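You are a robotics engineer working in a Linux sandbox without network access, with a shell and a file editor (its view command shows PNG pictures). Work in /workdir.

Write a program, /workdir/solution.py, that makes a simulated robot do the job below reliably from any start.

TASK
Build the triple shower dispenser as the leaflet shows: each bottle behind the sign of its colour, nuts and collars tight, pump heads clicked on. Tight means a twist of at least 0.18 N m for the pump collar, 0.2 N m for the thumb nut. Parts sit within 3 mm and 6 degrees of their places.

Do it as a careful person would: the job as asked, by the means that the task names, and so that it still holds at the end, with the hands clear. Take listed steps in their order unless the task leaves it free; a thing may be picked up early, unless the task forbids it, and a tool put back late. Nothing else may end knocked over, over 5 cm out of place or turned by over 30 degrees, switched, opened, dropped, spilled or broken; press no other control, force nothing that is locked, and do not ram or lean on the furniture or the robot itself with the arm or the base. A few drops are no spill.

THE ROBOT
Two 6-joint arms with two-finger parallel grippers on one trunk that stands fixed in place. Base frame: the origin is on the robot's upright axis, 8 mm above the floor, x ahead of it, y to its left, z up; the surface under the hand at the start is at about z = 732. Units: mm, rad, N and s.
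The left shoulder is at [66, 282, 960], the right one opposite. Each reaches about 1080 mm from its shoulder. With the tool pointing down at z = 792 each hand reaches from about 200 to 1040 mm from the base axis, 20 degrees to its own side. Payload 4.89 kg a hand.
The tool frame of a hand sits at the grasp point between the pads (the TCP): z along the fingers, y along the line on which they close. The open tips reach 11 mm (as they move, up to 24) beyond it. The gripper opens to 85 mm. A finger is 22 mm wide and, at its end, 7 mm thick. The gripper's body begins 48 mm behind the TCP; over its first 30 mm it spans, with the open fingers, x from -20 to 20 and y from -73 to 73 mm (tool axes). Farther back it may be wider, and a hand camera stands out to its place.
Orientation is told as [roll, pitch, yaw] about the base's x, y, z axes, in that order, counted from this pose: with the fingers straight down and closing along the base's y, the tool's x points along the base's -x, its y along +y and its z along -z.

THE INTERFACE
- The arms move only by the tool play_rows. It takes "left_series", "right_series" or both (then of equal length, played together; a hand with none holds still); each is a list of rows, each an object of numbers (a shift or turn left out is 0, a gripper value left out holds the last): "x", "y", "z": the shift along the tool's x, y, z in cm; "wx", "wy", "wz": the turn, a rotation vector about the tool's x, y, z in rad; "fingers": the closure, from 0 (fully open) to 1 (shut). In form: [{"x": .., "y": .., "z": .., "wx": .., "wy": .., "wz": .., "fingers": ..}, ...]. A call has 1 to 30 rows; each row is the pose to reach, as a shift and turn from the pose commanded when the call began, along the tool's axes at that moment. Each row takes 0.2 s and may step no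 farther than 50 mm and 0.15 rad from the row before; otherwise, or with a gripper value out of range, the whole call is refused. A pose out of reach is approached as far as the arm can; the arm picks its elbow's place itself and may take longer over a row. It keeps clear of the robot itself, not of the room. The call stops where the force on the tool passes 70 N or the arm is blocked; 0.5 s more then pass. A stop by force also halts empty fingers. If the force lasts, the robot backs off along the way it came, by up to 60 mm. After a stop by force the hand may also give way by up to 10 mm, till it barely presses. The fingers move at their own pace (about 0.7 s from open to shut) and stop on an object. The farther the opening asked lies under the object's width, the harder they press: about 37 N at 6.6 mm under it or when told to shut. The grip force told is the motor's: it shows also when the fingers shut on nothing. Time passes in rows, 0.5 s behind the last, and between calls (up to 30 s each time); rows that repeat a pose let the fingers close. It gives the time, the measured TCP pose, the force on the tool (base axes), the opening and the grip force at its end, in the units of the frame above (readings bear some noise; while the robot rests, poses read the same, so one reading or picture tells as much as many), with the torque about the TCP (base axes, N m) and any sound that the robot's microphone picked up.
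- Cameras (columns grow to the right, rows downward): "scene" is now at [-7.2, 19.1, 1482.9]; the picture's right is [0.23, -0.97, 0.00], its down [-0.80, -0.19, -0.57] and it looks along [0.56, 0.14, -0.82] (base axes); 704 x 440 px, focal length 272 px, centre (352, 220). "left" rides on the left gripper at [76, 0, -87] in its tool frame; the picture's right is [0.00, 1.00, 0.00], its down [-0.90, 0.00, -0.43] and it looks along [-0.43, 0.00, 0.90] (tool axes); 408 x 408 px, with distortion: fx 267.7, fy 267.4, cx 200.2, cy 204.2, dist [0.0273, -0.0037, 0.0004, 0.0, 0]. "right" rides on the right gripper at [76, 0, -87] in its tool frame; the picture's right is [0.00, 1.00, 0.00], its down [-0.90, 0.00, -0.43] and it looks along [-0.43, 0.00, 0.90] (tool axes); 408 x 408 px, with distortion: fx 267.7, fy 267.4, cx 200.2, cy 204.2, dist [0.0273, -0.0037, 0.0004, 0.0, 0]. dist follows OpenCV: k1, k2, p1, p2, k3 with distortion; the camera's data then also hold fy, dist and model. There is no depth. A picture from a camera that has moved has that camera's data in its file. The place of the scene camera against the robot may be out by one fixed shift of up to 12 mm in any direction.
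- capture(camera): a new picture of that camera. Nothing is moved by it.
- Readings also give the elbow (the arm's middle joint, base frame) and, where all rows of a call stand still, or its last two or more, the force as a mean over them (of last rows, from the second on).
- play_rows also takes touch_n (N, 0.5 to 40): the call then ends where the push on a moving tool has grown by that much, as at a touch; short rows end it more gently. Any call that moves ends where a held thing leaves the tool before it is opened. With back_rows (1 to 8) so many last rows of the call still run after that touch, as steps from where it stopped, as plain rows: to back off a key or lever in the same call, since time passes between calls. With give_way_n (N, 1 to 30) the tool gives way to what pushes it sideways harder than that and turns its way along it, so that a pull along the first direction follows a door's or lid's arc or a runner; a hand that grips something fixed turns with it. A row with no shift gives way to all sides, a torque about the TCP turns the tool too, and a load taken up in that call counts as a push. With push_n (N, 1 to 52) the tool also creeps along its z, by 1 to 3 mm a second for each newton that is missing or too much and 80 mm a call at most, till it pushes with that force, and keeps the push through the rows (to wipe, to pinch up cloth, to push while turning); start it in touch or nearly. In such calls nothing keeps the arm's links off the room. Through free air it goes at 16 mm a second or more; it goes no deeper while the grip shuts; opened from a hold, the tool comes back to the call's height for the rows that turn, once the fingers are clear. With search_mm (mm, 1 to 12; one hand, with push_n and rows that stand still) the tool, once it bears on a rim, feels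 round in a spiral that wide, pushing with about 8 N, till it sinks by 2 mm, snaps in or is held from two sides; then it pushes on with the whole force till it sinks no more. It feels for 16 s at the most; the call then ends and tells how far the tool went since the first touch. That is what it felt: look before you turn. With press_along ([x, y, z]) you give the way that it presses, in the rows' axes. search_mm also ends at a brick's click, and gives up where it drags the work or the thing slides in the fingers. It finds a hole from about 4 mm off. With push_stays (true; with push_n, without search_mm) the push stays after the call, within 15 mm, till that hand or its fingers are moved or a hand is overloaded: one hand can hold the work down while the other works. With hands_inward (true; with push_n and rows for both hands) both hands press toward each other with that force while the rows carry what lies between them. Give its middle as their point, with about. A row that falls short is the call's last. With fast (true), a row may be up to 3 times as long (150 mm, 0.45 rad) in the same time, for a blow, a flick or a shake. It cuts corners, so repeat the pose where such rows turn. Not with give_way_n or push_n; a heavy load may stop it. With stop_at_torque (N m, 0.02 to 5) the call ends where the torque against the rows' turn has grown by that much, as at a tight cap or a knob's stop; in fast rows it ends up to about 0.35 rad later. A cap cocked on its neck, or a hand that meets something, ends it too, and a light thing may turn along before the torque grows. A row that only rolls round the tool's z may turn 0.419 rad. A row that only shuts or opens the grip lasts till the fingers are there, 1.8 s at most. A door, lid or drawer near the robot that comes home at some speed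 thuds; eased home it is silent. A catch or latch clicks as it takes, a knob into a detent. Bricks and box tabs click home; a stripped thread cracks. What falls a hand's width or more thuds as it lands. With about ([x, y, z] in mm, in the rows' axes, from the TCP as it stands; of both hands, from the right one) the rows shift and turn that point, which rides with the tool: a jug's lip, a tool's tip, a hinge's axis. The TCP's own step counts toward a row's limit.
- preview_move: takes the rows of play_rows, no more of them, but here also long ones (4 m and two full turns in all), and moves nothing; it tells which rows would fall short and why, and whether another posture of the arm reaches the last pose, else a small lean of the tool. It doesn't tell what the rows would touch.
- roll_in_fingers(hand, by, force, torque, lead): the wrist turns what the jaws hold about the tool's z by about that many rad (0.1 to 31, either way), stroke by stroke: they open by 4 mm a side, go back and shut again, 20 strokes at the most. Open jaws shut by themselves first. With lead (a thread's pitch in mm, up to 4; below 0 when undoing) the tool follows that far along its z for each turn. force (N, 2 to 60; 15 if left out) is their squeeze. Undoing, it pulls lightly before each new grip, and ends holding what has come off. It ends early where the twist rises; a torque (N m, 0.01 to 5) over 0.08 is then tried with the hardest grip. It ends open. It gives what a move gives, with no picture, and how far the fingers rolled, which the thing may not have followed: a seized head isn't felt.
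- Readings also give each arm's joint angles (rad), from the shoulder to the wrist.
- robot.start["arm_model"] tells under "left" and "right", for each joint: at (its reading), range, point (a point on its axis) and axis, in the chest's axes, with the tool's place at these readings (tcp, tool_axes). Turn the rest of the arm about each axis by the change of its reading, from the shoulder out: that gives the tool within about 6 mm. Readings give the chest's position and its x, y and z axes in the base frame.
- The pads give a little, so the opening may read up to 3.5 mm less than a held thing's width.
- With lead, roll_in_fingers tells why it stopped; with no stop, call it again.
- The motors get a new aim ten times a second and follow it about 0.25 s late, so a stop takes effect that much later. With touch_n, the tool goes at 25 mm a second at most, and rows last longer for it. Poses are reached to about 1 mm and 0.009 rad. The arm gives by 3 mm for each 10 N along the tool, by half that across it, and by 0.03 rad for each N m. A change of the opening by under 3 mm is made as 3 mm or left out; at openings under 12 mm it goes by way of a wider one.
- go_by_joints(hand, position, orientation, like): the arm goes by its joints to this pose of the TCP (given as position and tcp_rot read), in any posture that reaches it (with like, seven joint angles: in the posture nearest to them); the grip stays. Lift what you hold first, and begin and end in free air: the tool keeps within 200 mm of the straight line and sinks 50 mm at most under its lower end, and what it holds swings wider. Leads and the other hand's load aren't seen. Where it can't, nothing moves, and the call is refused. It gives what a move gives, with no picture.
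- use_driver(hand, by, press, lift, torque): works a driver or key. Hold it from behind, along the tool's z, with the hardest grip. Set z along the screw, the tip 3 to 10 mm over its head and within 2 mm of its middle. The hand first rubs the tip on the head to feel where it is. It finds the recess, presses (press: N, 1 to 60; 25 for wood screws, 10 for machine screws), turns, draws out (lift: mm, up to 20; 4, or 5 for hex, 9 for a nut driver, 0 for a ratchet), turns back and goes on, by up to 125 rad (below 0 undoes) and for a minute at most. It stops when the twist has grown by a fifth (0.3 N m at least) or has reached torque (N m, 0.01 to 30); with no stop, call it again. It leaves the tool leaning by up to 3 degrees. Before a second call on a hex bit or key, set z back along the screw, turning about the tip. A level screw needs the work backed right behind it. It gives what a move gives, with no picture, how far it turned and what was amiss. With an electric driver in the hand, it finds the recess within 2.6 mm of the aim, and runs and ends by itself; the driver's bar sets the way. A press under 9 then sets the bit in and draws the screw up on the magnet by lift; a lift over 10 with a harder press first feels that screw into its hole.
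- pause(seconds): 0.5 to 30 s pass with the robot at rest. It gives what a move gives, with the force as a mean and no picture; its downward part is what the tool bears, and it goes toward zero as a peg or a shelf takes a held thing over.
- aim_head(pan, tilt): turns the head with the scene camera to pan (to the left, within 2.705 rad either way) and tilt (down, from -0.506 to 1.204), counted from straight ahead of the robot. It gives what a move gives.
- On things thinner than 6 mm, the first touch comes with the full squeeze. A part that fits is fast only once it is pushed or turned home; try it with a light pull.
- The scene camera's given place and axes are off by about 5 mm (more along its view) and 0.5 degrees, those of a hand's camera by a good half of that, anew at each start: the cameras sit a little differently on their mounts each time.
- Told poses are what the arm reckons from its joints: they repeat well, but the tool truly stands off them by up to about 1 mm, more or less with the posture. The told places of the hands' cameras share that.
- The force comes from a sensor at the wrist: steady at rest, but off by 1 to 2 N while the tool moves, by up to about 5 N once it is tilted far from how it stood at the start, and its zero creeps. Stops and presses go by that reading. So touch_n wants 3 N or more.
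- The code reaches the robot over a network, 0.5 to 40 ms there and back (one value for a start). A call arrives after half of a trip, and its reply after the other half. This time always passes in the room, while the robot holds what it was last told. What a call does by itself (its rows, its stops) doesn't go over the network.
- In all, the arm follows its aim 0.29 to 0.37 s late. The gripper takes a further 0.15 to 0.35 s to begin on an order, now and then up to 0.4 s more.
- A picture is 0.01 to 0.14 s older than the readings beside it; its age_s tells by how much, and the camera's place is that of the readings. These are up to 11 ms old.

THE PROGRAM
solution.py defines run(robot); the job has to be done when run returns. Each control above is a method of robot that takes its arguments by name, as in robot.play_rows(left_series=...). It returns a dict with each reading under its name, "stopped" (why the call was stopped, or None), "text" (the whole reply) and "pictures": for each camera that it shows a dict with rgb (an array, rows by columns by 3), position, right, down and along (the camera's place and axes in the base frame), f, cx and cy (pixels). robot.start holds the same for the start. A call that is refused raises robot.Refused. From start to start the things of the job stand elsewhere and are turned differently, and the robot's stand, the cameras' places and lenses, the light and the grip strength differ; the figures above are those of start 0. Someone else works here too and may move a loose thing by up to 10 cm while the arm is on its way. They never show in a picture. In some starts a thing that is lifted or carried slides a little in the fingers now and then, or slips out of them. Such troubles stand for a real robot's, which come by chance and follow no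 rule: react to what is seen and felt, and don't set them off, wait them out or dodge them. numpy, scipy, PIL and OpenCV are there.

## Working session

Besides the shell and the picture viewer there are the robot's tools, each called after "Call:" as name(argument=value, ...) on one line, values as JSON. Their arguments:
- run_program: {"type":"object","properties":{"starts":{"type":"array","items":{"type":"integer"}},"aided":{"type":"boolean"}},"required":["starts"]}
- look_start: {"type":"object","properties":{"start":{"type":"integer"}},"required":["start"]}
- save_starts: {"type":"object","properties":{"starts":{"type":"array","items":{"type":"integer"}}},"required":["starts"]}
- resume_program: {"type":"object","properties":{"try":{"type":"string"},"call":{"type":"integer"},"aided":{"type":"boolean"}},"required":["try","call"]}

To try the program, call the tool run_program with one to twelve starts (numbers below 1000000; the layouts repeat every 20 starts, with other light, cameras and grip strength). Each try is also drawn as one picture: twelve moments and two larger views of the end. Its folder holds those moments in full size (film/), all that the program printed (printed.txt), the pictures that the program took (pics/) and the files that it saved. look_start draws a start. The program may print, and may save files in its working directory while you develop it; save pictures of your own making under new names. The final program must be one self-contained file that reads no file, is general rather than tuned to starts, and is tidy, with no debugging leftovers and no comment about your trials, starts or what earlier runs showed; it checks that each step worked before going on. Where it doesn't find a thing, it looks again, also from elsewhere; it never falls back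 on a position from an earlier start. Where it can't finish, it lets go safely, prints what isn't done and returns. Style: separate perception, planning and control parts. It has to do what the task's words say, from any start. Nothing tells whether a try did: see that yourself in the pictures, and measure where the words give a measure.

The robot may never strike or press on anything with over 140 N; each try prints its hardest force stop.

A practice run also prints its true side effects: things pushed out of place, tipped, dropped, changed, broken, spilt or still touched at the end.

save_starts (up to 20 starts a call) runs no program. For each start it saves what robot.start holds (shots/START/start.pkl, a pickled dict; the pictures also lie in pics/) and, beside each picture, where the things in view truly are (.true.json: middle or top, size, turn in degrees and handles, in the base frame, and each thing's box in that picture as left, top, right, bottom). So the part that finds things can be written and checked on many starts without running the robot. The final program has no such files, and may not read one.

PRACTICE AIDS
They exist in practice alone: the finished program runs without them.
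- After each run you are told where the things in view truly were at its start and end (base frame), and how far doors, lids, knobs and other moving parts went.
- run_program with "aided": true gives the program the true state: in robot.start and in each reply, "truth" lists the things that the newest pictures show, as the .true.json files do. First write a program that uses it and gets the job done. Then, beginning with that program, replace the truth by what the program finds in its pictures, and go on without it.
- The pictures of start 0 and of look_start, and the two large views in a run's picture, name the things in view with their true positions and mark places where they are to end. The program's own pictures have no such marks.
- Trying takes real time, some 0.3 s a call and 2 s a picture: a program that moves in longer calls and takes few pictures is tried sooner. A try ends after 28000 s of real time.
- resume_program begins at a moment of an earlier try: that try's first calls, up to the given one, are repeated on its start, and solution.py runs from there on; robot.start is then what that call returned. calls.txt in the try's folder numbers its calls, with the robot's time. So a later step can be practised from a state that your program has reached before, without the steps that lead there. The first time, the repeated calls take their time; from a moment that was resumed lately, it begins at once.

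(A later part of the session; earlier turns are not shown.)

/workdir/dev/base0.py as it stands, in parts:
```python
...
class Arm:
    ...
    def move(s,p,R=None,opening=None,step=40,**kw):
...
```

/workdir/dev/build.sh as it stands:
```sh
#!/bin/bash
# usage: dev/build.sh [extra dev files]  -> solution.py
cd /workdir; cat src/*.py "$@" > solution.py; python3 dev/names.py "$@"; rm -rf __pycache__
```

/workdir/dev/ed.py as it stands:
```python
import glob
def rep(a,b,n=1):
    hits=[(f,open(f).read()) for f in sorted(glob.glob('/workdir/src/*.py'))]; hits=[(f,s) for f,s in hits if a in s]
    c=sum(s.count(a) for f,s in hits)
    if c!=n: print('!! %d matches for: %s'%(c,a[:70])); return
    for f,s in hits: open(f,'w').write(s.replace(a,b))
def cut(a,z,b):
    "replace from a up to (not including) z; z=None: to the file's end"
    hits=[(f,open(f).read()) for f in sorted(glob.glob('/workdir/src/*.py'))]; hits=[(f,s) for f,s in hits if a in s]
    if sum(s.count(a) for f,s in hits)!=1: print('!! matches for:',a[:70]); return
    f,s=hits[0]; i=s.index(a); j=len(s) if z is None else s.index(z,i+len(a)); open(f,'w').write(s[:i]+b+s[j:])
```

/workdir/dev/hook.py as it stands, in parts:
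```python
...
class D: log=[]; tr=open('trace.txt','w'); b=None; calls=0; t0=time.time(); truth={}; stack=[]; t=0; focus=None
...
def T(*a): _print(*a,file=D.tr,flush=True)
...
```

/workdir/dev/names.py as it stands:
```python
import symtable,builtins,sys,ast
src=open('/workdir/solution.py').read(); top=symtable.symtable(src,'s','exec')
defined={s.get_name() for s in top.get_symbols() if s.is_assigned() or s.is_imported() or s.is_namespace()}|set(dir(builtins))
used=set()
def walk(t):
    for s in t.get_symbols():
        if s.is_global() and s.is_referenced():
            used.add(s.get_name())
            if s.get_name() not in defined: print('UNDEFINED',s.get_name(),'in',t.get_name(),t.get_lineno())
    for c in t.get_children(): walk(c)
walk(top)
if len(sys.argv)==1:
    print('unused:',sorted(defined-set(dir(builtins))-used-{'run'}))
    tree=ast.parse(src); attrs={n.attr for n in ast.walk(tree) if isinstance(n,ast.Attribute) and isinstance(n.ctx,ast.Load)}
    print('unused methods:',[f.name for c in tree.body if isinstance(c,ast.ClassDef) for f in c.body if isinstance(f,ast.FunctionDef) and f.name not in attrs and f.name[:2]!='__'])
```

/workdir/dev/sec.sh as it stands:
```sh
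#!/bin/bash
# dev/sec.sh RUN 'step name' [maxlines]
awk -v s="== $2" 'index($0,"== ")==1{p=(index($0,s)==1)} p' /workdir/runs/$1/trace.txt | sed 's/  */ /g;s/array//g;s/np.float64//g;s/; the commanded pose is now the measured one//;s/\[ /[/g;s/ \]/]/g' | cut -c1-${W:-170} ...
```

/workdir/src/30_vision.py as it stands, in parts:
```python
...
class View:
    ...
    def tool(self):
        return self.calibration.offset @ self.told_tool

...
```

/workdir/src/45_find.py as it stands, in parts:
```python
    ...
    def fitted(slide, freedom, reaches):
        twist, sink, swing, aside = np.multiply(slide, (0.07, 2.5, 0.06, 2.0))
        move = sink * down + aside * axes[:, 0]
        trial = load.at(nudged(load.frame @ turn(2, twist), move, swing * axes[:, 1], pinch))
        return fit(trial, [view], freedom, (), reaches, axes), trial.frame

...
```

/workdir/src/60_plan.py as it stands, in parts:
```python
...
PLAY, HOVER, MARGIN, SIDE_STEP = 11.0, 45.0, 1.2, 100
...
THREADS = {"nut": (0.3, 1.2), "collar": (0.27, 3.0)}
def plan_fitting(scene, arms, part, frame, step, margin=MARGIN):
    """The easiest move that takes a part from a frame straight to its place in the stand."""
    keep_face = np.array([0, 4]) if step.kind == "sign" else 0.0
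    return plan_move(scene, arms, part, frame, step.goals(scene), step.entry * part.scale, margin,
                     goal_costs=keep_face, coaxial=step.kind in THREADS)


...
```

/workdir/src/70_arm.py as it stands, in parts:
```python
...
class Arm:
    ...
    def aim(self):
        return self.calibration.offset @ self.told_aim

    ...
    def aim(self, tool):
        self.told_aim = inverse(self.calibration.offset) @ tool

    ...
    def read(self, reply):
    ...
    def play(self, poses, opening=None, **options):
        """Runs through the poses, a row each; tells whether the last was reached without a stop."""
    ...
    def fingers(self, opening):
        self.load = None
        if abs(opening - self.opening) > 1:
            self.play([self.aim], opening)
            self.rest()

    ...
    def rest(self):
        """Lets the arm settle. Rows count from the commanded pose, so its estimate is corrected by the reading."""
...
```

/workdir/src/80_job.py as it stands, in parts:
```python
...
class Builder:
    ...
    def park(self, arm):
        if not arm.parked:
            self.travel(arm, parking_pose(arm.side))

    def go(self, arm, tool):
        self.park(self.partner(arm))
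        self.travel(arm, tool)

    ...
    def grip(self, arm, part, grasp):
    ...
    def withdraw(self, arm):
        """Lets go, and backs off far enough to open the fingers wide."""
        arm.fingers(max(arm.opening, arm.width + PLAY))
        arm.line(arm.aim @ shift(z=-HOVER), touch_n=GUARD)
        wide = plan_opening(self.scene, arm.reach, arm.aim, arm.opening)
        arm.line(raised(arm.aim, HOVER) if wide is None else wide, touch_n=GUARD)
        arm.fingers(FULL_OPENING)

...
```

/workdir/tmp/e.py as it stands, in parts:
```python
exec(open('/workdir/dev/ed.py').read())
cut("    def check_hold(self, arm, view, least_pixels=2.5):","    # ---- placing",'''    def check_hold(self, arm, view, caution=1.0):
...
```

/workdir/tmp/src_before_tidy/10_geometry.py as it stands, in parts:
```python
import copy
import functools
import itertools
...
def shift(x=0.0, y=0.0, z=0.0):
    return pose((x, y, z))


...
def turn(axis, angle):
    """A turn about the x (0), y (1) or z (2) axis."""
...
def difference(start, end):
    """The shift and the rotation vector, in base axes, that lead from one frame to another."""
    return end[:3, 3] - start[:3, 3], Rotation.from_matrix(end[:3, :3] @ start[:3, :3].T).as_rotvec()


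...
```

```bash
cd /workdir && cat src/40_search.py src/50_reach.py
```

```text
# =============================================================================
# PERCEPTION: searching the table, and calibrating the cameras
# =============================================================================
DIRECTIONS = 8


def likeness(thing, views, others=()):
    """How well a thing's outline and paint agree with the views, from 0 to 1."""
    found, total = 0.0, 1e-6
    for view in views:
        outline = Outline(thing, view, others)
        if outline.rim.any():
            inside = [(outline.pixels - way * outline.normals)[outline.rim] for way in (2, 4)]
            found += outline.sizes[outline.rim] @ view.painted(thing.paint, inside).max(0)
            total += outline.sizes[outline.rim].sum()
    return agreement(thing, views, others) * ramp(found / total, 0.0, 0.5)


class Chart:
    """Maps of a part of the table at several heights: edges by direction, and paints, merged from several views."""

    def __init__(self, views, level, low, high, cell):
        self.views, self.level, self.low, self.cell = views, level, np.array(low, float), cell
        self.size = np.ceil((np.array(high) - low) / cell).astype(int)
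        self.margin = round(120 / cell)
        self.features = [self._features(view) for view in views]
        self.layers = {}

    def _features(self, view):
        """The weighted maps of what one view shows of the table, and the cell at their corner."""
        xs, ys = (self.low[i] + self.cell * np.arange(-self.margin, self.size[i] + self.margin) for i in (0, 1))
        points = np.stack(np.broadcast_arrays(xs, ys[:, None], self.level), -1)
        pixels, depth = view.project(points)
        shown = cv2.erode((view.sees(pixels) & (depth > 30)).astype(np.uint8), None)
        left, top, width, height = cv2.boundingRect(shown)
        window = np.s_[top:top + height + 1, left:left + width + 1]
        points, pixels, shown = points[window], pixels[window], shown[window]
        rgb = sample(cv2.GaussianBlur(view.rgb, (0, 0), 0.7), pixels)
        tone = np.log(rgb + 0.25 * view.white.astype(np.float32))
        tone = 2 * tone - tone.mean(2, keepdims=True)
        dx, dy = cv2.Sobel(tone, -1, 1, 0, scale=0.25), cv2.Sobel(tone, -1, 0, 1, scale=0.25)
        xx, xy, yy = ((a * b).mean(2) for a, b in ((dx, dx), (dx, dy), (dy, dy)))
        angles = np.arange(DIRECTIONS, dtype=np.float32) * 2 * PI / DIRECTIONS
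        edges = ((xx - yy)[..., None] * np.cos(angles) + 2 * xy[..., None] * np.sin(angles))
        edges = np.maximum(edges / (xx + yy + 0.06 ** 2)[..., None], 0) ** 2
        edges = 0.5 * edges + 0.5 * cv2.dilate(edges, None)
        weight = shown * ((view.eye[2] - self.level) / length(points - view.eye) ** 2 * 400) ** 3
        maps = np.dstack([edges, *(view.painted(paint, pixels) for paint in PAINTS), np.ones_like(xx)])
        return maps * weight[..., None].astype(np.float32), np.array([left, top]) - self.margin

    def layer(self, height):
        height = 6 * round(height / 6)
        if height not in self.layers:
            total = 0
            for view, (features, corner) in zip(self.views, self.features):
                zoom = (view.eye[2] - self.level) / (view.eye[2] - self.level - height)
                offset = (view.eye[:2] - self.low) / self.cell * (1 - zoom) - corner
                total += cv2.warpAffine(features, np.column_stack([np.eye(2) * zoom, offset]),
                                        self.size.tolist(), flags=cv2.INTER_LINEAR | cv2.WARP_INVERSE_MAP)
            total *= 255 / (total[..., -1:] + 0.002)
            maps = np.moveaxis(total[..., :-1], -1, 0).astype(np.uint8)
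            maps[:, [0, -1]] = maps[:, :, [0, -1]] = 0
            self.layers[height] = maps
        return self.layers[height]

    def probes(self, thing, count=60):
        """Points on the thing's outline as seen from above, with their normals and a point just inside each."""
        shape, axes = thing.shape, thing.frame[:3, :3]
        up_a, up_b = shape.normal_a @ axes[2] > 0.05, shape.normal_b @ axes[2] > 0.05
        index = np.flatnonzero(((up_a != up_b) | (shape.sharp & up_a)) & (abs(shape.tangents @ axes[2]) < 0.95))
        index = index[~shape.hides(thing.to_local(thing.pivot + 3000 * UP), shape.points[index])]
        edges = np.cumsum(shape.sizes[index])
        index = index[np.searchsorted(edges, (np.arange(count) * 0.618 % 1) * edges[-1])]
        inside = shape.points[index] - 1.8 * (shape.normal_a + shape.normal_b)[index]
        normals = bearing(shape.tangents[index] @ axes.T) + PI / 2
        return thing.to_base(shape.points[index]), normals, thing.to_base(inside), shape.owner[index] >= 0

    def candidates(self, thing, count):
        """The likeliest places of a thing that keeps its height and tilt, but may be anywhere and turned any way."""
        points, normals, insides, solid = self.probes(thing)
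        middle = thing.pivot
        extent = length((points - middle)[:, :2]).max()
        paint = DIRECTIONS + PAINTS.index(thing.paint)
        first = np.argmax(solid)
        painted = self.layer(insides[first, 2] - self.level)[paint] > 50
        found = []
        for yaw in np.linspace(0, 2 * PI, int(np.ceil(2 * PI * extent / (1.6 * self.cell))), endpoint=False):
            spin = turn(2, yaw)[:2, :2] / self.cell
            direction = np.round((normals + yaw) / PI * DIRECTIONS).astype(int) % DIRECTIONS

            def lookup(point, channel):
                column, row = np.clip(cells + np.round(spin @ (point - middle)[:2]).astype(int), 0, self.size - 1).T
                return self.layer(point[2] - self.level)[channel, row, column] / 255

            cells = np.argwhere(painted & (self.layer(points[first, 2] - self.level)[direction[first]] > 25))[:, ::-1]
            cells = cells - np.round(spin @ (points[first] - middle)[:2]).astype(int)
            edge_sum, paint_sum = np.zeros((2, len(cells)))
            for i in range(len(points)):
                edge_sum += lookup(points[i], direction[i])
                paint_sum += lookup(insides[i], paint) if solid[i] else 0
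                if i in (7, 19, len(points) - 1):
                    best = np.argsort(-edge_sum * (paint_sum + 1))[:{7: 1500, 19: 200}.get(i, 8 * count)]
                    cells, edge_sum, paint_sum = cells[best], edge_sum[best], paint_sum[best]
            scores = edge_sum / len(points) * np.sqrt(paint_sum / solid.sum())
            found.append(np.column_stack([scores, self.low + cells * self.cell, np.full(len(cells), yaw)]))
        found, places = np.vstack(found), []
        while len(found) and len(places) < count:
            score, x, y, yaw = found[found[:, 0].argmax()]
            places.append((score, nudged(thing.frame, (x - middle[0], y - middle[1], 0), yaw * UP, middle)))
            found = found[(length(found[:, 1:3] - (x, y)) > 12)]
        return places


class Pads:
    """The edges of a hand's open finger pads, in a blend of several of its pictures that washes out the scene."""
    SHAPE = Shape([block(11, 3.5, -25, 11, y=y) for y in (-46.05, 46.05)], step=1.0)

    def __init__(self, views):
        first, blend = views[0], np.percentile([view.rgb for view in views], 70, axis=0)
        self.view = View(dict(first.picture, rgb=blend), first.told_tool, first.opening, first.calibration)

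    def outline(self):
        outline = Outline(Thing("pads", self.view.tool, 1.0, shape=self.SHAPE), self.view, masked=False)
        x, y, z = self.SHAPE.points[outline.index].T
        outline.sizes = outline.sizes * (outline.rim & (abs(y) < 43) & (z > -22) & ((abs(x) < 8) | (z < 8)))
        return outline

    def rough_mount(self):
        """Tries all shifts of the camera for the one that has the pads' outline dark inside and light outside."""
        def contrast(shifts):
            pixels = view.project(points - (shifts @ view.camera[:3, :3].T)[:, None])[0]
            return np.minimum(sample(light, pixels + 2 * normals) - sample(light, pixels - 2 * normals), 0.8).sum(1)

        view = self.view
        view.calibration.mount = np.eye(4)
        outline, light = self.outline(), np.log(view.rgb.mean(2) + 5)
        points, normals = outline.points[outline.sizes > 0], outline.normals[outline.sizes > 0]
        shifts = np.array(list(itertools.product(np.arange(-10, 10.1, 0.8), repeat=3)))
        view.calibration.mount = pose(shifts[np.hstack([contrast(some) for some in np.split(shifts, 26)]).argmax()])


def calibrate(stand, views, pads, reaches):
    """Adjusts the stand's place and size, the cameras' mounts and the offset between the arms together."""
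    freedom = np.r_[5, 5, 10, 0.1, 0.05, 1, 1, 1, np.tile([3, 3, 3, 0.007, 0.007, 0.007], 2)]
    hands = {pair.view.calibration: (sign, slice(first, first + 6))
             for pair, sign, first in zip(pads, (1, -1), (8, 14))}
    for reach in reaches:
        normal, pull = np.eye(20), np.zeros(20)
        pull[5:8] = -pads[0].view.calibration.offset[:3, 3]
        for index, outline in enumerate([Outline(stand, view) for view in views] + [pair.outline() for pair in pads]):
            on_stand, view = index < len(views), outline.view
            offsets, weights = outline.evidence(reach if on_stand else min(reach, 3))
            gradients, axes, (sign, columns) = outline.gradients(), view.camera[:3, :3], hands[view.calibration]
            rows = np.zeros((len(offsets), 20))
            rows[:, columns] = -np.hstack([gradients @ axes, np.cross(outline.points - view.eye, gradients) @ axes])
            if on_stand:
                levers = outline.points - stand.position
                rows[:, :8] = np.column_stack([gradients, np.cross(levers, gradients)[:, 2],
                                               (levers * gradients).sum(1), -sign * gradients])
            rows, weights = rows * freedom, weights * (1 if on_stand else 10)
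            normal += rows.T @ (rows * weights[:, None])
            pull += rows.T @ (weights * offsets)
        step = np.linalg.solve(normal, pull) * freedom
        stand.frame = nudged(stand.frame, step[:3], step[3] * UP)
        stand.scale *= 1 + step[4]
        for calibration, (sign, columns) in hands.items():
            calibration.offset = nudged(calibration.offset, sign * step[5:8])
            calibration.mount = calibration.mount @ nudged(np.eye(4), *np.split(step[columns], 2))


# =============================================================================
# PLANNING: reach, clearance, paths, views and grasps
# =============================================================================
TOOL_DOWN = pose(axes=np.diag([-1.0, 1.0, -1.0]))
CAMERA_AT = np.array([76.0, 0.0, -87.0])
CAMERA_TILT = 0.445
FULL_OPENING = 85.0
LIMB_RADIUS = 65.0
TALLEST = 135.0


def lean_and_yaw(tool):
    """Splits a tool's attitude into a yaw about the vertical and a lean (a level rotation vector)."""
    axis = np.cross(-UP, tool[:3, 2])
    lean = unit(axis) * np.arctan2(length(axis), -tool[2, 2])
    level = Rotation.from_rotvec(-lean).as_matrix() @ tool[:3, :3]
    return lean, bearing(-level[:, 0])


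def tool_pose(position, yaw=0.0, lean=(0, 0, 0)):
    return nudged(pose(position) @ turn(2, yaw) @ TOOL_DOWN, spin=lean)


def camera_pose(target, distance, yaw, tilt):
    """The tool pose whose camera looks at a target, facing the yaw and tilted from straight down."""
    tool = turn(2, yaw) @ turn(1, CAMERA_TILT - tilt) @ TOOL_DOWN
    sight = np.array([np.cos(yaw) * np.sin(tilt), np.sin(yaw) * np.sin(tilt), -np.cos(tilt)])
    return pose(target - distance * sight - tool[:3, :3] @ CAMERA_AT) @ tool


def straight(start, end, step, turn_step=0.13, least=1):
    move, spin = difference(start, end)
    count = int(max(least, np.ceil(length(move) / step), np.ceil(length(spin) / turn_step)))
    return [nudged(start, move * i / count, spin * i / count) for i in range(1, count + 1)]


class Reach:
    """The inverse kinematics of one arm, in its elbow-up posture. Its foot stands on a beam across the trunk."""

    def __init__(self, model, chest):
        points, axes = np.array(model["point"]) + chest, np.array(model["axis"])
        self.base = points[0]
        self.upper = length(np.cross(points[3] - points[1], axes[1]))
        self.fore = length(np.cross(points[4] - points[3], axes[1]))
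        self.aside = (points[5] - points[0]) @ axes[1]
        self.wrist = abs((points[6] - points[5]) @ axes[5])
        self.hand = abs((np.array(model["tcp"]) + chest - points[5]) @ axes[6])
        self.roll_limit = model["range"][-1][1]

    def heading(self, tool):
        wrist = tool[..., :3, 3] - self.hand * tool[..., :3, 2] - self.base
        return bearing(wrist) - np.arcsin(self.aside / np.maximum(length(wrist[..., :2]), abs(self.aside)))

    def posture(self, tool):
        """For one pose or many: the room (mm) left to the ends of the reach, the wrist's roll and its joints."""
        heading, fingers, camera_side = self.heading(tool), tool[..., :3, 2], tool[..., :3, 0]
        ahead = np.stack([np.cos(heading), np.sin(heading), 0 * heading], -1)
        across = np.cross(UP, ahead)
        link = unit(np.cross(fingers, across))
        wrist = tool[..., :3, 3] - self.hand * fingers - self.base
        joint = wrist - self.wrist * link
        span = np.hypot(dot(joint, ahead), joint[..., 2])
        roll = np.arctan2(dot(camera_side, np.cross(fingers, link)), -dot(camera_side, link))
        nearest = np.clip(-dot(self.base[:2], joint[..., :2]) / length(joint[..., :2]) ** 2, 0, 1)
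        to_trunk = length(self.base[:2] + nearest[..., None] * joint[..., :2])
        to_beam = np.hypot(np.maximum(joint[..., 0] - 70, 0), joint[..., 2] + 175)
        to_foot = np.hypot(dot(joint, ahead), joint[..., 2] + 160)
        room = np.min([self.upper + self.fore - span, span - 165, dot(joint, ahead) - 60,
                       200 * (self.roll_limit - abs(roll)), 300 * (0.93 - abs(dot(fingers, across))),
                       3 * (to_trunk - 217), 2 * (to_beam - 88), 2 * (to_foot - 180)], axis=0)
        return room, roll, self.base + np.array([wrist, joint, joint - self.aside * across])

    def limbs(self, tool):
        """Points along the wrist and the forearm."""
        wrist, joint, forearm = self.posture(tool)[2]
        out, span = unit(forearm - self.base), length(forearm - self.base)
        along = (span ** 2 + self.upper ** 2 - self.fore ** 2) / (2 * span)
        elbow = self.base + along * out + np.sqrt(max(self.upper ** 2 - along ** 2, 0)) * unit(UP - out[2] * out)
        return np.vstack([np.linspace(wrist, joint, 3), np.linspace(joint, forearm, 4), np.linspace(forearm, elbow, 9)])

    def room(self, tool):
        return self.posture(tool)[0]

    def cost(self, tool):
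        """How awkward tool poses are; infinite where they are out of reach or the fingers do not point down enough."""
        room, roll, _ = self.posture(tool)
        tilt = np.arccos(np.clip(-tool[..., 2, 2], -1, 1))
        crossing = ramp(abs(tool[..., 1, 3] - self.base[1]), 250, 850)
        cost = 2 * tilt + 4 * abs(tool[..., 2, 1]) + 0.1 * abs(roll) + ramp(room, 50, 6) + 0.8 * crossing
        return np.where((room < 6) | (tilt > 1.16), np.inf, cost)

    def sweep(self, start, end, step=40.0):
        """Poses along a line on which the wrist turns the way that keeps it inside its range."""
        (lean_a, yaw_a), (lean_b, yaw_b) = lean_and_yaw(start), lean_and_yaw(end)
        yaw_a, yaw_b = (near + wrap(yaw - near) for yaw, near in
                        ((yaw_a, self.heading(start) + self.posture(start)[1]),
                         (yaw_b, self.heading(end) + self.posture(end)[1])))
        move, angle = end[:3, 3] - start[:3, 3], abs(yaw_b - yaw_a) + length(lean_b - lean_a)
        count = int(max(1, np.ceil(length(move) / step), np.ceil(angle / 0.14)))
        return [tool_pose(start[:3, 3] + move * t, yaw_a + (yaw_b - yaw_a) * t, lean_a + (lean_b - lean_a) * t)
                for t in np.arange(1, count + 1) / count]
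```

```bash
cd /workdir && python3 - <<'E'
exec(open('/workdir/dev/ed.py').read())
rep('import copy\n','''"""Builds the triple shower dispenser in the order of its leaflet.

Perception matches models of the kit's parts with the pictures of the two hand cameras. Planning chooses views,
grasps and free paths. Control fits one part after the other, checks it, and tries anew after trouble.
"""
import copy
''')
E
cat > dev/x_tight.py <<'E'

_run0=_run
def _run(robot):
    _run0(robot); b=D.b; sc=b.scene
    for step,part in sc.fitted.items():
        if step.kind in THREADS:
            sc.tried_grips=[]; move=plan_fitting(sc,b.arms,part,part.frame,step)
            if not move: T('@',step,'no grasp'); continue
            arm=move.arm; tool=part.frame@move.grasp.frame
            arm.fingers(move.grasp.opening); b.go(arm,tool@shift(z=-HOVER)); q0=arm.reply[arm.side+'_torque'][2]; b.grip(arm,part,move.grasp); arm.load=None; t0=arm.tool; o=[]
            for k in range(12):
                arm.play([arm.aim@turn(2,0.015)]); arm.rest(); q=arm.reply[arm.side+'_torque'][2]-q0; o.append('%.1f:%.2f'%(np.degrees(-difference(t0,arm.tool)[1][2]),q))
                if q>0.21: break
            T('@',step,*o); b.withdraw(arm)
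    [b.park(a) for a in b.arms]
E
dev/build.sh dev/hook.py dev/x_tight.py
```

```text
(no output)
```

Call:
run_program(starts=[233,234,236,237,242,245,255,261])

```text
start 233: the program ran to its end; ended at 2122 s after 1005 calls; force stops 0; side effects: none; picture: runs/050_start233/film.png
truly, at the start (base frame, mm): dispenser stand middle [542.0, 67.0, 800.0], turned -82.0 degrees; drip tray middle [497.0, 349.0, 745.0], turned -89.0 degrees; square bottle middle [617.0, 368.0, 797.0], turned -61.0 degrees; shampoo sign middle [421.0, 288.0, 755.0], turned -78.0 degrees; pump insert middle [641.0, -165.0, 815.0], turned -86.0 degrees; square bottle middle [683.0, 492.0, 797.0], turned -110.0 degrees; conditioner sign middle [391.0, 430.0, 755.0], turned -78.0 degrees; pump insert middle [644.0, -223.0, 815.0], turned -86.0 degrees; square bottle middle [594.0, 273.0, 797.0], turned -97.0 degrees; body wash sign middle [406.0, 359.0, 755.0], turned -78.0 degrees; pump insert middle [648.0, -281.0, 815.0], turned -86.0 degrees; locking bar middle [386.0, 66.0, 750.0], turned -91.0 degrees; pump collar middle [544.0, -128.0, 743.0], turned 77.0 degrees; pump head middle [455.0, -155.0, 758.0], turned -88.0 degrees; pump collar middle [556.0, -200.0, 743.0], turned 94.0 degrees; pump head middle [457.0, -214.0, 758.0], turned -88.0 degrees
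truly, at the end (base frame, mm): dispenser stand middle [542.0, 67.0, 800.0], turned -82.0 degrees; drip tray middle [514.0, 62.0, 755.0], turned 98.0 degrees; square bottle middle [567.0, 141.0, 808.0], turned -84.0 degrees; shampoo sign middle [467.0, 126.0, 760.0], turned -81.0 degrees; pump insert middle [587.0, 3.0, 835.0], turned -32.0 degrees; square bottle middle [578.0, 72.0, 808.0], turned -174.0 degrees; conditioner sign middle [477.0, 57.0, 760.0], turned -81.0 degrees; pump insert middle [567.0, 141.0, 835.0], turned -54.0 degrees; square bottle middle [588.0, 3.0, 808.0], turned -84.0 degrees; body wash sign middle [487.0, -12.0, 760.0], turned -81.0 degrees; pump insert middle [577.0, 72.0, 835.0], turned -49.0 degrees; locking bar middle [578.0, 71.0, 846.0], turned -82.0 degrees; pump collar middle [578.0, 72.0, 866.0], turned -25.0 degrees; pump head middle [545.0, 139.0, 906.0], turned -85.0 degrees; pump collar middle [567.0, 141.0, 866.0], turned -6.0 degrees; pump head middle [555.0, 70.0, 906.0], turned -85.0 degrees
The dispenser is built.

start 234: the program ran to its end; ended at 3618 s after 1657 calls; force stops 0; side effects: none; picture: runs/050_start234/film.png
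truly, at the start (base frame, mm): dispenser stand middle [573.0, -68.0, 793.0], turned -98.0 degrees; drip tray middle [487.0, 374.0, 741.0], turned -20.0 degrees; square bottle middle [555.0, 221.0, 790.0], turned -126.0 degrees; shampoo sign middle [456.0, 149.0, 751.0], turned -92.0 degrees; pump insert middle [560.0, -346.0, 807.0], turned -95.0 degrees; square bottle middle [647.0, 205.0, 790.0], turned -104.0 degrees; conditioner sign middle [461.0, 283.0, 751.0], turned -92.0 degrees; pump insert middle [555.0, -401.0, 807.0], turned -95.0 degrees; square bottle middle [706.0, 107.0, 790.0], turned -108.0 degrees; body wash sign middle [459.0, 216.0, 751.0], turned -92.0 degrees; pump insert middle [550.0, -455.0, 807.0], turned -95.0 degrees; locking bar middle [378.0, -31.0, 748.0], turned -80.0 degrees; pump collar middle [604.0, -279.0, 740.0], turned -35.0 degrees; pump head middle [394.0, -245.0, 753.0], turned 141.0 degrees; pump collar middle [505.0, -269.0, 740.0], turned 60.0 degrees; pump head middle [389.0, -325.0, 753.0], turned -89.0 degrees
truly, at the end (base frame, mm): dispenser stand middle [573.0, -69.0, 793.0], turned -98.0 degrees; drip tray middle [548.0, -66.0, 751.0], turned -98.0 degrees; square bottle middle [616.0, -9.0, 800.0], turned 169.0 degrees; shampoo sign middle [521.0, 4.0, 755.0], turned -98.0 degrees; pump insert middle [597.0, -138.0, 825.0], turned -74.0 degrees; square bottle middle [606.0, -73.0, 800.0], turned -101.0 degrees; conditioner sign middle [512.0, -60.0, 755.0], turned -98.0 degrees; square bottle middle [597.0, -138.0, 800.0], turned -101.0 degrees; body wash sign middle [503.0, -125.0, 755.0], turned -98.0 degrees; locking bar middle [607.0, -74.0, 836.0], turned -98.0 degrees; pump collar middle [606.0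, -73.0, 855.0], turned 81.0 degrees; pump head middle [595.0, -5.0, 892.0], turned -101.0 degrees; pump collar middle [616.0, -9.0, 855.0], turned -73.0 degrees; pump head middle [571.0, 180.0, 739.0], turned 172.0 degrees; pump collar middle [597.0, -138.0, 855.0], turned -36.0 degrees; pump head middle [586.0, -69.0, 891.0], turned -102.0 degrees
Stopped: the right head could not be put in place. Not done: right hea

start 236: the program ran to its end; ended at 2110 s after 1031 calls; force stops 0; side effects: none; picture: runs/050_start236/film.png
truly, at the start (base frame, mm): dispenser stand middle [646.0, 71.0, 805.0], turned 59.0 degrees; drip tray middle [559.0, 356.0, 751.0], turned -88.0 degrees; square bottle middle [741.0, 390.0, 802.0], turned -62.0 degrees; shampoo sign middle [403.0, 263.0, 761.0], turned -119.0 degrees; pump insert middle [767.0, -144.0, 819.0], turned -96.0 degrees; square bottle middle [637.0, 364.0, 802.0], turned -109.0 degrees; conditioner sign middle [472.0, 387.0, 761.0], turned -119.0 degrees; pump insert middle [761.0, -201.0, 819.0], turned -96.0 degrees; square bottle middle [665.0, 287.0, 802.0], turned -82.0 degrees; body wash sign middle [438.0, 325.0, 761.0], turned -119.0 degrees; pump insert middle [755.0, -258.0, 819.0], turned -96.0 degrees; locking bar middle [446.0, 52.0, 756.0], turned -79.0 degrees; pump collar middle [641.0, -146.0, 749.0], turned -119.0 degrees; pump head middle [554.0, -210.0, 763.0], turned -90.0 degrees; pump collar middle [642.0, -216.0, 749.0], turned 80.0 degrees; pump head middle [554.0, -266.0, 763.0], turned -90.0 degrees
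truly, at the end (base frame, mm): dispenser stand middle [644.0, 72.0, 805.0], turned 59.0 degrees; drip tray middle [667.0, 57.0, 761.0], turned 59.0 degrees; square bottle middle [578.0, 31.0, 812.0], turned -124.0 degrees; shampoo sign middle [664.0, -20.0, 765.0], turned 59.0 degrees; pump insert middle [614.0, 90.0, 839.0], turned -79.0 degrees; square bottle middle [613.0, 90.0, 812.0], turned -124.0 degrees; conditioner sign middle [700.0, 38.0, 765.0], turned 59.0 degrees; pump insert middle [578.0, 31.0, 839.0], turned -79.0 degrees; square bottle middle [649.0, 149.0, 812.0], turned -124.0 degrees; body wash sign middle [734.0, 96.0, 765.0], turned 60.0 degrees; pump insert middle [649.0, 148.0, 839.0], turned -80.0 degrees; locking bar middle [613.0, 89.0, 850.0], turned 59.0 degrees; pump collar middle [649.0, 149.0, 870.0], turned -14.0 degrees; pump head middle [667.0, 136.0, 909.0], turned 56.0 degrees; pump collar middle [613.0, 90.0, 870.0], turned -178.0 degrees; pump head middle [631.0, 77.0, 909.0], turned 55.0 degrees
The dispenser is built.

start 237: the program ran to its end; ended at 3624 s after 1621 calls; force stops 0; side effects: none; picture: runs/050_start237/film.png
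truly, at the start (base frame, mm): dispenser stand middle [643.0, 57.0, 791.0], turned 48.0 degrees; drip tray middle [463.0, 387.0, 743.0], turned 90.0 degrees; square bottle middle [817.0, 261.0, 788.0], turned -117.0 degrees; shampoo sign middle [556.0, 263.0, 752.0], turned -118.0 degrees; pump insert middle [677.0, -218.0, 804.0], turned -81.0 degrees; square bottle middle [675.0, 464.0, 788.0], turned -98.0 degrees; conditioner sign middle [616.0, 374.0, 752.0], turned -118.0 degrees; pump insert middle [685.0, -269.0, 804.0], turned -81.0 degrees; square bottle middle [741.0, 280.0, 788.0], turned -97.0 degrees; body wash sign middle [586.0, 319.0, 752.0], turned -118.0 degrees; pump insert middle [693.0, -319.0, 804.0], turned -81.0 degrees; locking bar middle [438.0, 83.0, 750.0], turned -99.0 degrees; pump collar middle [560.0, -111.0, 741.0], turned 85.0 degrees; pump head middle [478.0, -138.0, 755.0], turned -175.0 degrees; pump collar middle [606.0, -154.0, 741.0], turned 63.0 degrees; pump head middle [488.0, -230.0, 755.0], turned -81.0 degrees
truly, at the end (base frame, mm): dispenser stand middle [643.0, 57.0, 791.0], turned 48.0 degrees; drip tray middle [660.0, 41.0, 752.0], turned 48.0 degrees; square bottle middle [578.0, 33.0, 798.0], turned -132.0 degrees; shampoo sign middle [644.0, -27.0, 756.0], turned 48.0 degrees; pump insert middle [677.0, -218.0, 804.0], turned -81.0 degrees; square bottle middle [619.0, 78.0, 798.0], turned -132.0 degrees; conditioner sign middle [686.0, 19.0, 756.0], turned 48.0 degrees; pump insert middle [578.0, 33.0, 822.0], turned -57.0 degrees; square bottle middle [661.0, 124.0, 798.0], turned -132.0 degrees; body wash sign middle [727.0, 64.0, 756.0], turned 48.0 degrees; pump insert middle [676.0, 58.0, 755.0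], turned -40.0 degrees; locking bar middle [620.0, 78.0, 832.0], turned 48.0 degrees; pump collar middle [560.0, -111.0, 741.0], turned 85.0 degrees; pump head middle [478.0, -138.0, 755.0], turned -175.0 degrees; pump collar middle [606.0, -154.0, 741.0], turned 63.0 degrees; pump head middle [488.0, -230.0, 755.0], turned -81.0 degrees
Stopped: the middle insert could not be put in place. Not done: middle

start 242: the program ran to its end; ended at 2250 s after 1128 calls; force stops 0; side effects: none; picture: runs/050_start242/film.png
truly, at the start (base frame, mm): dispenser stand middle [806.0, 96.0, 795.0], turned 179.0 degrees; drip tray middle [936.0, 341.0, 745.0], turned -84.0 degrees; square bottle middle [805.0, 389.0, 792.0], turned -96.0 degrees; shampoo sign middle [708.0, 259.0, 754.0], turned -102.0 degrees; pump insert middle [928.0, -119.0, 808.0], turned -85.0 degrees; square bottle middle [758.0, 521.0, 792.0], turned -111.0 degrees; conditioner sign middle [735.0, 386.0, 754.0], turned -102.0 degrees; pump insert middle [932.0, -171.0, 808.0], turned -85.0 degrees; square bottle middle [822.0, 271.0, 792.0], turned -93.0 degrees; body wash sign middle [722.0, 322.0, 754.0], turned -102.0 degrees; pump insert middle [936.0, -224.0, 808.0], turned -85.0 degrees; locking bar middle [604.0, 105.0, 752.0], turned -84.0 degrees; pump collar middle [818.0, -28.0, 743.0], turned 92.0 degrees; pump head middle [694.0, -97.0, 756.0], turned -101.0 degrees; pump collar middle [863.0, -185.0, 743.0], turned 81.0 degrees; pump head middle [684.0, -153.0, 756.0], turned -101.0 degrees
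truly, at the end (base frame, mm): dispenser stand middle [774.0, 115.0, 795.0], turned -177.0 degrees; drip tray middle [773.0, 140.0, 754.0], turned -177.0 degrees; square bottle middle [839.0, 86.0, 801.0], turned -90.0 degrees; shampoo sign middle [835.0, 177.0, 758.0], turned -178.0 degrees; pump insert middle [839.0, 85.0, 826.0], turned -74.0 degrees; square bottle middle [775.0, 83.0, 801.0], turned 180.0 degrees; conditioner sign middle [772.0, 174.0, 758.0], turned -177.0 degrees; pump insert middle [775.0, 83.0, 826.0], turned -60.0 degrees; square bottle middle [712.0, 80.0, 801.0], turned -90.0 degrees; body wash sign middle [708.0, 172.0, 758.0], turned -177.0 degrees; pump insert middle [712.0, 80.0, 826.0], turned -60.0 degrees; locking bar middle [776.0, 82.0, 836.0], turned 2.0 degrees; pump collar middle [775.0, 83.0, 854.0], turned 31.0 degrees; pump head middle [712.0, 100.0, 890.0], turned 179.0 degrees; pump collar middle [712.0, 80.0, 854.0], turned 40.0 degrees; pump head middle [776.0, 103.0, 890.0], turned 178.0 degrees
The dispenser is built.

start 245: the program ran to its end; ended at 2532 s after 1216 calls; force stops 0; side effects: none; picture: runs/050_start245/film.png
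truly, at the start (base frame, mm): dispenser stand middle [533.0, -72.0, 805.0], turned -5.0 degrees; drip tray middle [455.0, 164.0, 749.0], turned 93.0 degrees; square bottle middle [627.0, 297.0, 802.0], turned -123.0 degrees; shampoo sign middle [376.0, 251.0, 760.0], turned -61.0 degrees; pump insert middle [638.0, -231.0, 820.0], turned -92.0 degrees; square bottle middle [535.0, 429.0, 802.0], turned -85.0 degrees; conditioner sign middle [307.0, 379.0, 760.0], turned -61.0 degrees; pump insert middle [636.0, -290.0, 820.0], turned -92.0 degrees; square bottle middle [591.0, 98.0, 802.0], turned -101.0 degrees; body wash sign middle [342.0, 315.0, 760.0], turned -61.0 degrees; pump insert middle [635.0, -349.0, 820.0], turned -92.0 degrees; locking bar middle [330.0, 15.0, 754.0], turned -97.0 degrees; pump collar middle [552.0, -255.0, 747.0], turned 108.0 degrees; pump head middle [459.0, -159.0, 751.0], turned -85.0 degrees; pump collar middle [515.0, -196.0, 747.0], turned 89.0 degrees; pump head middle [390.0, -282.0, 754.0], turned -90.0 degrees
truly, at the end (base frame, mm): dispenser stand middle [534.0, -72.0, 805.0], turned -5.0 degrees; drip tray middle [531.0, -100.0, 760.0], turned 174.0 degrees; square bottle middle [466.0, -29.0, 812.0], turned 172.0 degrees; shampoo sign middle [456.0, -131.0, 764.0], turned -6.0 degrees; pump insert middle [537.0, -35.0, 840.0], turned -67.0 degrees; square bottle middle [537.0, -36.0, 812.0], turned -98.0 degrees; conditioner sign middle [528.0, -139.0, 764.0], turned -5.0 degrees; pump insert middle [466.0, -29.0, 840.0], turned -67.0 degrees; square bottle middle [608.0, -42.0, 812.0], turned -98.0 degrees; body wash sign middle [598.0, -145.0, 764.0], turned -5.0 degrees; locking bar middle [538.0, -35.0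, 852.0], turned 175.0 degrees; pump collar middle [537.0, -36.0, 872.0], turned 15.0 degrees; pump head middle [464.0, -52.0, 912.0], turned -7.0 degrees; pump collar middle [466.0, -29.0, 872.0], turned -19.0 degrees; pump head middle [604.0, -65.0, 912.0], turned -9.0 degrees; pump collar middle [608.0, -42.0, 872.0], turned 27.0 degrees
The dispenser is built.

start 255: the program ran to its end; ended at 2410 s after 1168 calls; force stops 0; side effects: none; picture: runs/050_start255/film.png
truly, at the start (base frame, mm): dispenser stand middle [502.0, 57.0, 790.0], turned -74.0 degrees; drip tray middle [725.0, 335.0, 742.0], turned -107.0 degrees; square bottle middle [553.0, 390.0, 787.0], turned -90.0 degrees; shampoo sign middle [405.0, 319.0, 751.0], turned -74.0 degrees; pump insert middle [562.0, -203.0, 803.0], turned -62.0 degrees; square bottle middle [474.0, 391.0, 787.0], turned -105.0 degrees; conditioner sign middle [370.0, 440.0, 751.0], turned -74.0 degrees; pump insert middle [587.0, -248.0, 803.0], turned -62.0 degrees; square bottle middle [534.0, 324.0, 787.0], turned -92.0 degrees; body wash sign middle [388.0, 379.0, 751.0], turned -74.0 degrees; pump insert middle [611.0, -293.0, 803.0], turned -62.0 degrees; locking bar middle [319.0, 79.0, 750.0], turned -86.0 degrees; pump collar middle [478.0, -129.0, 741.0], turned 108.0 degrees; pump head middle [406.0, -204.0, 753.0], turned 151.0 degrees; pump collar middle [472.0, -233.0, 741.0], turned -169.0 degrees; pump head middle [390.0, -280.0, 754.0], turned -93.0 degrees
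truly, at the end (base frame, mm): dispenser stand middle [501.0, 57.0, 790.0], turned -74.0 degrees; drip tray middle [478.0, 50.0, 751.0], turned 106.0 degrees; square bottle middle [515.0, 124.0, 797.0], turned -166.0 degrees; shampoo sign middle [429.0, 99.0, 755.0], turned -74.0 degrees; pump insert middle [532.0, 66.0, 821.0], turned -46.0 degrees; square bottle middle [532.0, 66.0, 797.0], turned -166.0 degrees; conditioner sign middle [446.0, 41.0, 755.0], turned -74.0 degrees; pump insert middle [549.0, 7.0, 821.0], turned -32.0 degrees; square bottle middle [549.0, 7.0, 797.0], turned -166.0 degrees; body wash sign middle [463.0, -17.0, 755.0], turned -74.0 degrees; pump insert middle [515.0, 125.0, 821.0], turned -16.0 degrees; locking bar middle [532.0, 65.0, 830.0], turned -74.0 degrees; pump collar middle [515.0, 124.0, 848.0], turned 125.0 degrees; pump head middle [513.0, 61.0, 882.0], turned -76.0 degrees; pump collar middle [549.0, 7.0, 848.0], turned -162.0 degrees; pump head middle [496.0, 120.0, 882.0], turned -76.0 degrees
The dispenser is built.

start 261: the program ran to its end; ended at 2163 s after 1076 calls; force stops 0; side effects: none; picture: runs/050_start261/film.png
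truly, at the start (base frame, mm): dispenser stand middle [487.0, 96.0, 810.0], turned 173.0 degrees; drip tray middle [292.0, 391.0, 759.0], turned 101.0 degrees; square bottle middle [618.0, 271.0, 807.0], turned -109.0 degrees; shampoo sign middle [417.0, 290.0, 769.0], turned -93.0 degrees; pump insert middle [572.0, -155.0, 824.0], turned -106.0 degrees; square bottle middle [617.0, 432.0, 807.0], turned -76.0 degrees; conditioner sign middle [424.0, 424.0, 769.0], turned -93.0 degrees; pump insert middle [557.0, -207.0, 824.0], turned -106.0 degrees; square bottle middle [515.0, 273.0, 807.0], turned -92.0 degrees; body wash sign middle [420.0, 357.0, 769.0], turned -93.0 degrees; pump insert middle [541.0, -259.0, 824.0], turned -106.0 degrees; locking bar middle [281.0, 23.0, 766.0], turned -96.0 degrees; pump collar middle [475.0, -52.0, 757.0], turned -100.0 degrees; pump head middle [362.0, -221.0, 771.0], turned -100.0 degrees; pump collar middle [465.0, -192.0, 757.0], turned 96.0 degrees; pump head middle [352.0, -274.0, 771.0], turned -100.0 degrees
truly, at the end (base frame, mm): dispenser stand middle [487.0, 96.0, 810.0], turned 173.0 degrees; drip tray middle [490.0, 122.0, 769.0], turned 173.0 degrees; square bottle middle [547.0, 55.0, 817.0], turned -100.0 degrees; shampoo sign middle [559.0, 149.0, 773.0], turned 173.0 degrees; pump insert middle [418.0, 71.0, 843.0], turned -86.0 degrees; square bottle middle [483.0, 63.0, 817.0], turned -100.0 degrees; conditioner sign middle [494.0, 156.0, 773.0], turned 173.0 degrees; pump insert middle [483.0, 63.0, 843.0], turned -87.0 degrees; square bottle middle [418.0, 71.0, 817.0], turned -100.0 degrees; body wash sign middle [429.0, 165.0, 773.0], turned 174.0 degrees; pump insert middle [547.0,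 55.0, 843.0], turned -69.0 degrees; locking bar middle [483.0, 63.0, 853.0], turned -7.0 degrees; pump collar middle [418.0, 71.0, 872.0], turned 23.0 degrees; pump head middle [550.0, 76.0, 908.0], turned 171.0 degrees; pump collar middle [483.0, 63.0, 872.0], turned -137.0 degrees; pump head middle [421.0, 91.0, 908.0], turned 170.0 degrees
The dispenser is built.
```

```bash
cd /workdir; dev/build.sh; for d in runs/050_*; do echo $(basename $d) $(grep '^@' $d/trace.txt | awk '{print $NF}'); done; W=140 dev/sec.sh 050_start234 'right head' 200 | grep -v -E '^ (>|stand)' | head -48
```

```text
unused: []
unused methods: []
050_start233 0.8:0.25 3.2:0.30 3.7:0.37 3.6:0.38 3.5:0.41
050_start234 10.3:0.14 9.6:0.21 7.4:0.23 3.6:0.36 2.8:0.33
050_start236 7.1:0.25 4.1:0.21 3.7:0.34 3.9:0.32 3.5:0.26
050_start237 0.7:0.23 10.4:0.07
050_start242 7.1:0.25 10.2:-0.12 8.3:0.28 3.8:0.35 3.4:0.36
050_start245 0.6:0.27 1.1:0.21 2.6:0.38 3.7:0.27 3.2:0.22
050_start255 4.0:0.24 4.4:0.28 3.2:0.24 3.6:0.33 3.5:0.34
050_start261 10.5:0.05 4.9:0.23 3.0:0.24 3.9:0.29 3.3:0.32
== right head view 147 call 856 t 1963 real 3822
 pick right at [410.1 -324.6 10.3] up 0 cost 0.0 tilt 0 lift 30 
 sight [-0.2 -0.5 -1.1] [0. 0. -0.5] like 0.87 0.88
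 held 23.5/23.3 t1990.9
 ~ t1993.0 stopped in row 6 (right hand): the held thing left the tool | heard open 0.0 [409.8 -324.9 806.5] [-0.2 0.9 -0.7]
 !! the head slipped out of the fingers in lift [view 149 call 873] 
 search head [('0.72', ([443.3, -293.7, 22.4]), 179)]
 search head [('0.72', ([443.4, -293.7, 22.3]), 179)]
 search head [('0.61', ([442.8, -293.6, 20.8]), 179)]
 search head [('0.60', ([443.3, -293.8, 21.4]), 178)]
 pick right at [443.3 -293.7 22.4] up 180 cost 3.0 tilt 180 lift 30 RELAY
 sight [0.1 0. 0.] [0. -0. -0.8] like 0.82 0.80
 held 18.0/18.1 t2164.9
 lower [0.5 0.1 -0.7] [0. 0.1 0.2] [0.3 0.9 -1.]
 search head [('0.79', ([435.9, 14. , 22.6]), 180)]
 pick left at [435.9 14. 22.6] up 180 cost 5.5 tilt 135 lift 30 RELAY
 sight [0.2 0.1 0.4] [0. -0. -0.1] like 0.81 0.84
 held 18.7/18.1 t2270.9
 lower [-0.1 -0.3 -2.] [-0. 0. -0.] [1.1 -1.4 -2.5]
 search head [('0.78', ([591.7, 169.8, 8.7]), 80)]
 pick left at [591.7 169.8 8.7] up 81 cost 3.0 tilt 90 lift 30 RELAY
 sight [-0.1 0.1 0.2] [4.7 -1.3 0.8] like 0.77 0.81
 held 23.1/23.3 t2373.7
 lower [0.4 0.3 -0.5] [0.2 -0.1 0.2] [-1.9 -0.7 -0.4]
 search head [('0.76', ([579. , 158.9, 8.5]), 80)]
 pick left at [579. 158.9 8.5] up 81 cost 3.0 tilt 90 lift 30 RELAY
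 sight [0.3 0.1 0.7] [2.1 -4.2 1.2] like 0.80 0.80
 held 23.1/23.3 t2469.2
 lower [-0.1 0.2 -0.1] [-0.1 0.1 -0.3] [-1.3 -1.5 -1.3]
 search head [('0.75', ([563. , 158.6, 8.4]), 83)]
 search head [('0.80', ([563. , 158.6, 8.5]), 84)]
 search head [('0.77', ([562.9, 158.6, 8.4]), 80)]
 search head [('0.79', ([563.2, 158.5, 7.6]), 80)]
 pick left at [563. 158.6 8.5] up 85 cost 4.25 tilt 90 lift 30 RELAY
 sight [-0.3 0.1 0.4] [0. 0. 0.1] like 0.77 0.78
 held 23.1/23.3 t2636.2
 lower [0.4 -0.4 -0.8] [-0.1 -0.2 0.2] [1.7 -1.8 -1.7]
 search head [('0.80', ([561.7, 199.9, 8.7]), 80)]
 pick left at [561.7 199.9 8.7] up 81 cost 3.0 tilt 90 lift 30 RELAY
 sight [-0.1 0.2 -0.1] [-2.5 1.8 -0.3] like 0.80 0.80
 held 23.1/23.3 t2733.0
 lower [0.4 -0. -0.1] [-0. -0. -0.1] [2.1 -1.9 -0.7]
 search head [('0.77', ([682.1, 140.6, 8.7]), 80)]
 pick left at [682.1 140.6 8.7] up 81 cost 3.0 tilt 90 lift 30 RELAY
 sight [-0. 0.2 -0.6] [-2.8 -0.1 -0.6] like 0.79 0.81
 held 23.1/23.3 t2828.2
 lower [0.4 0.3 0.1] [0.2 0.1 -0.] [0.9 -2.3 -1.4]
 search head [('0.79', ([669.3, 129.4, 8.5]), 80)]
```

```bash
cd /workdir && W=140 dev/sec.sh 050_start237 'middle insert' 200 | grep -v -E '^ (>|stand)' | head -30
```

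```text
== middle insert view 111 call 643 t 1414 real 2354
 pick right at [692.8 -319.3 7.9] up 0 cost 0.0 tilt 0 lift 110 
 sight [-0. -0.5 0.] [0. 0. 0.] like 0.84 0.82
 held 13.7/14.2 t1437.5
 ~ t1447.3 stopped in row 15 (right hand): the held thing left the tool | heard thud open 0.0 [645.5 -63.6 1010.] [0.2 0.4 -0.8]
 !! the insert slipped out of the fingers in travel [view 114 call 661] 
 search insert [('0.44', ([619.2, 76.9, 25.4]), 0)]
 search insert [('0.73', ([722.1, 102.2, 16.5]), 84)]
 search insert [('0.41', ([524. , -183.5, 1.4]), 84)]
 search rack [('0.82', ([684.8, -269.3, 0.]), 0)]
 search insert [('0.43', ([621.7, 78.8, 26.5]), 0)]
 search insert [('0.49', ([621.4, 76.3, 22.5]), 1)]
 pick left at [722.1 102.2 16.5] up 85 cost 5.5 tilt 90 lift 30 RELAY
 sight [-0.2 0. -0.4] [-0. -0. -0.] like 0.70 0.72
 !! the fingers met something on the way to the insert in grip [view 133 call 743] 
 search insert [('0.63', ([722.1, 103. , 16.]), 84)]
 search insert [('0.63', ([722.1, 103.4, 17.9]), 85)]
 search insert [('0.67', ([724.1, 104.5, 14.8]), 84)]
 search rack [('0.83', ([684.9, -268.7, 0.]), 0)]
 search insert [('0.75', ([721.8, 102.9, 16.]), 84)]
 search insert [('0.52', ([859.8, -123.8, 2.7]), 66)]
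 pick left at [724.1 104.5 14.8] up 85 cost 4.6 tilt 75 lift 30 RELAY
 sight [-1.9 -2.5 1.4] [0. 0. 0.6] like 0.67 0.68
 !! the fingers met something on the way to the insert in grip [view 152 call 823] 
 search insert [('0.66', ([722.1, 102.8, 16.2]), 84)]
 search insert [('0.66', ([722.7, 103.1, 15.6]), 85)]
 search insert [('0.59', ([723.9, 106.9, 12.5]), 84)]
 search rack [('0.77', ([684.8, -268.9, 0.]), 0)]
 search insert [('0.73', ([722.4, 102.5, 16.5]), 84)]
 search insert [('0.56', ([726.4, 99.8, 32.2]), 92)]
```

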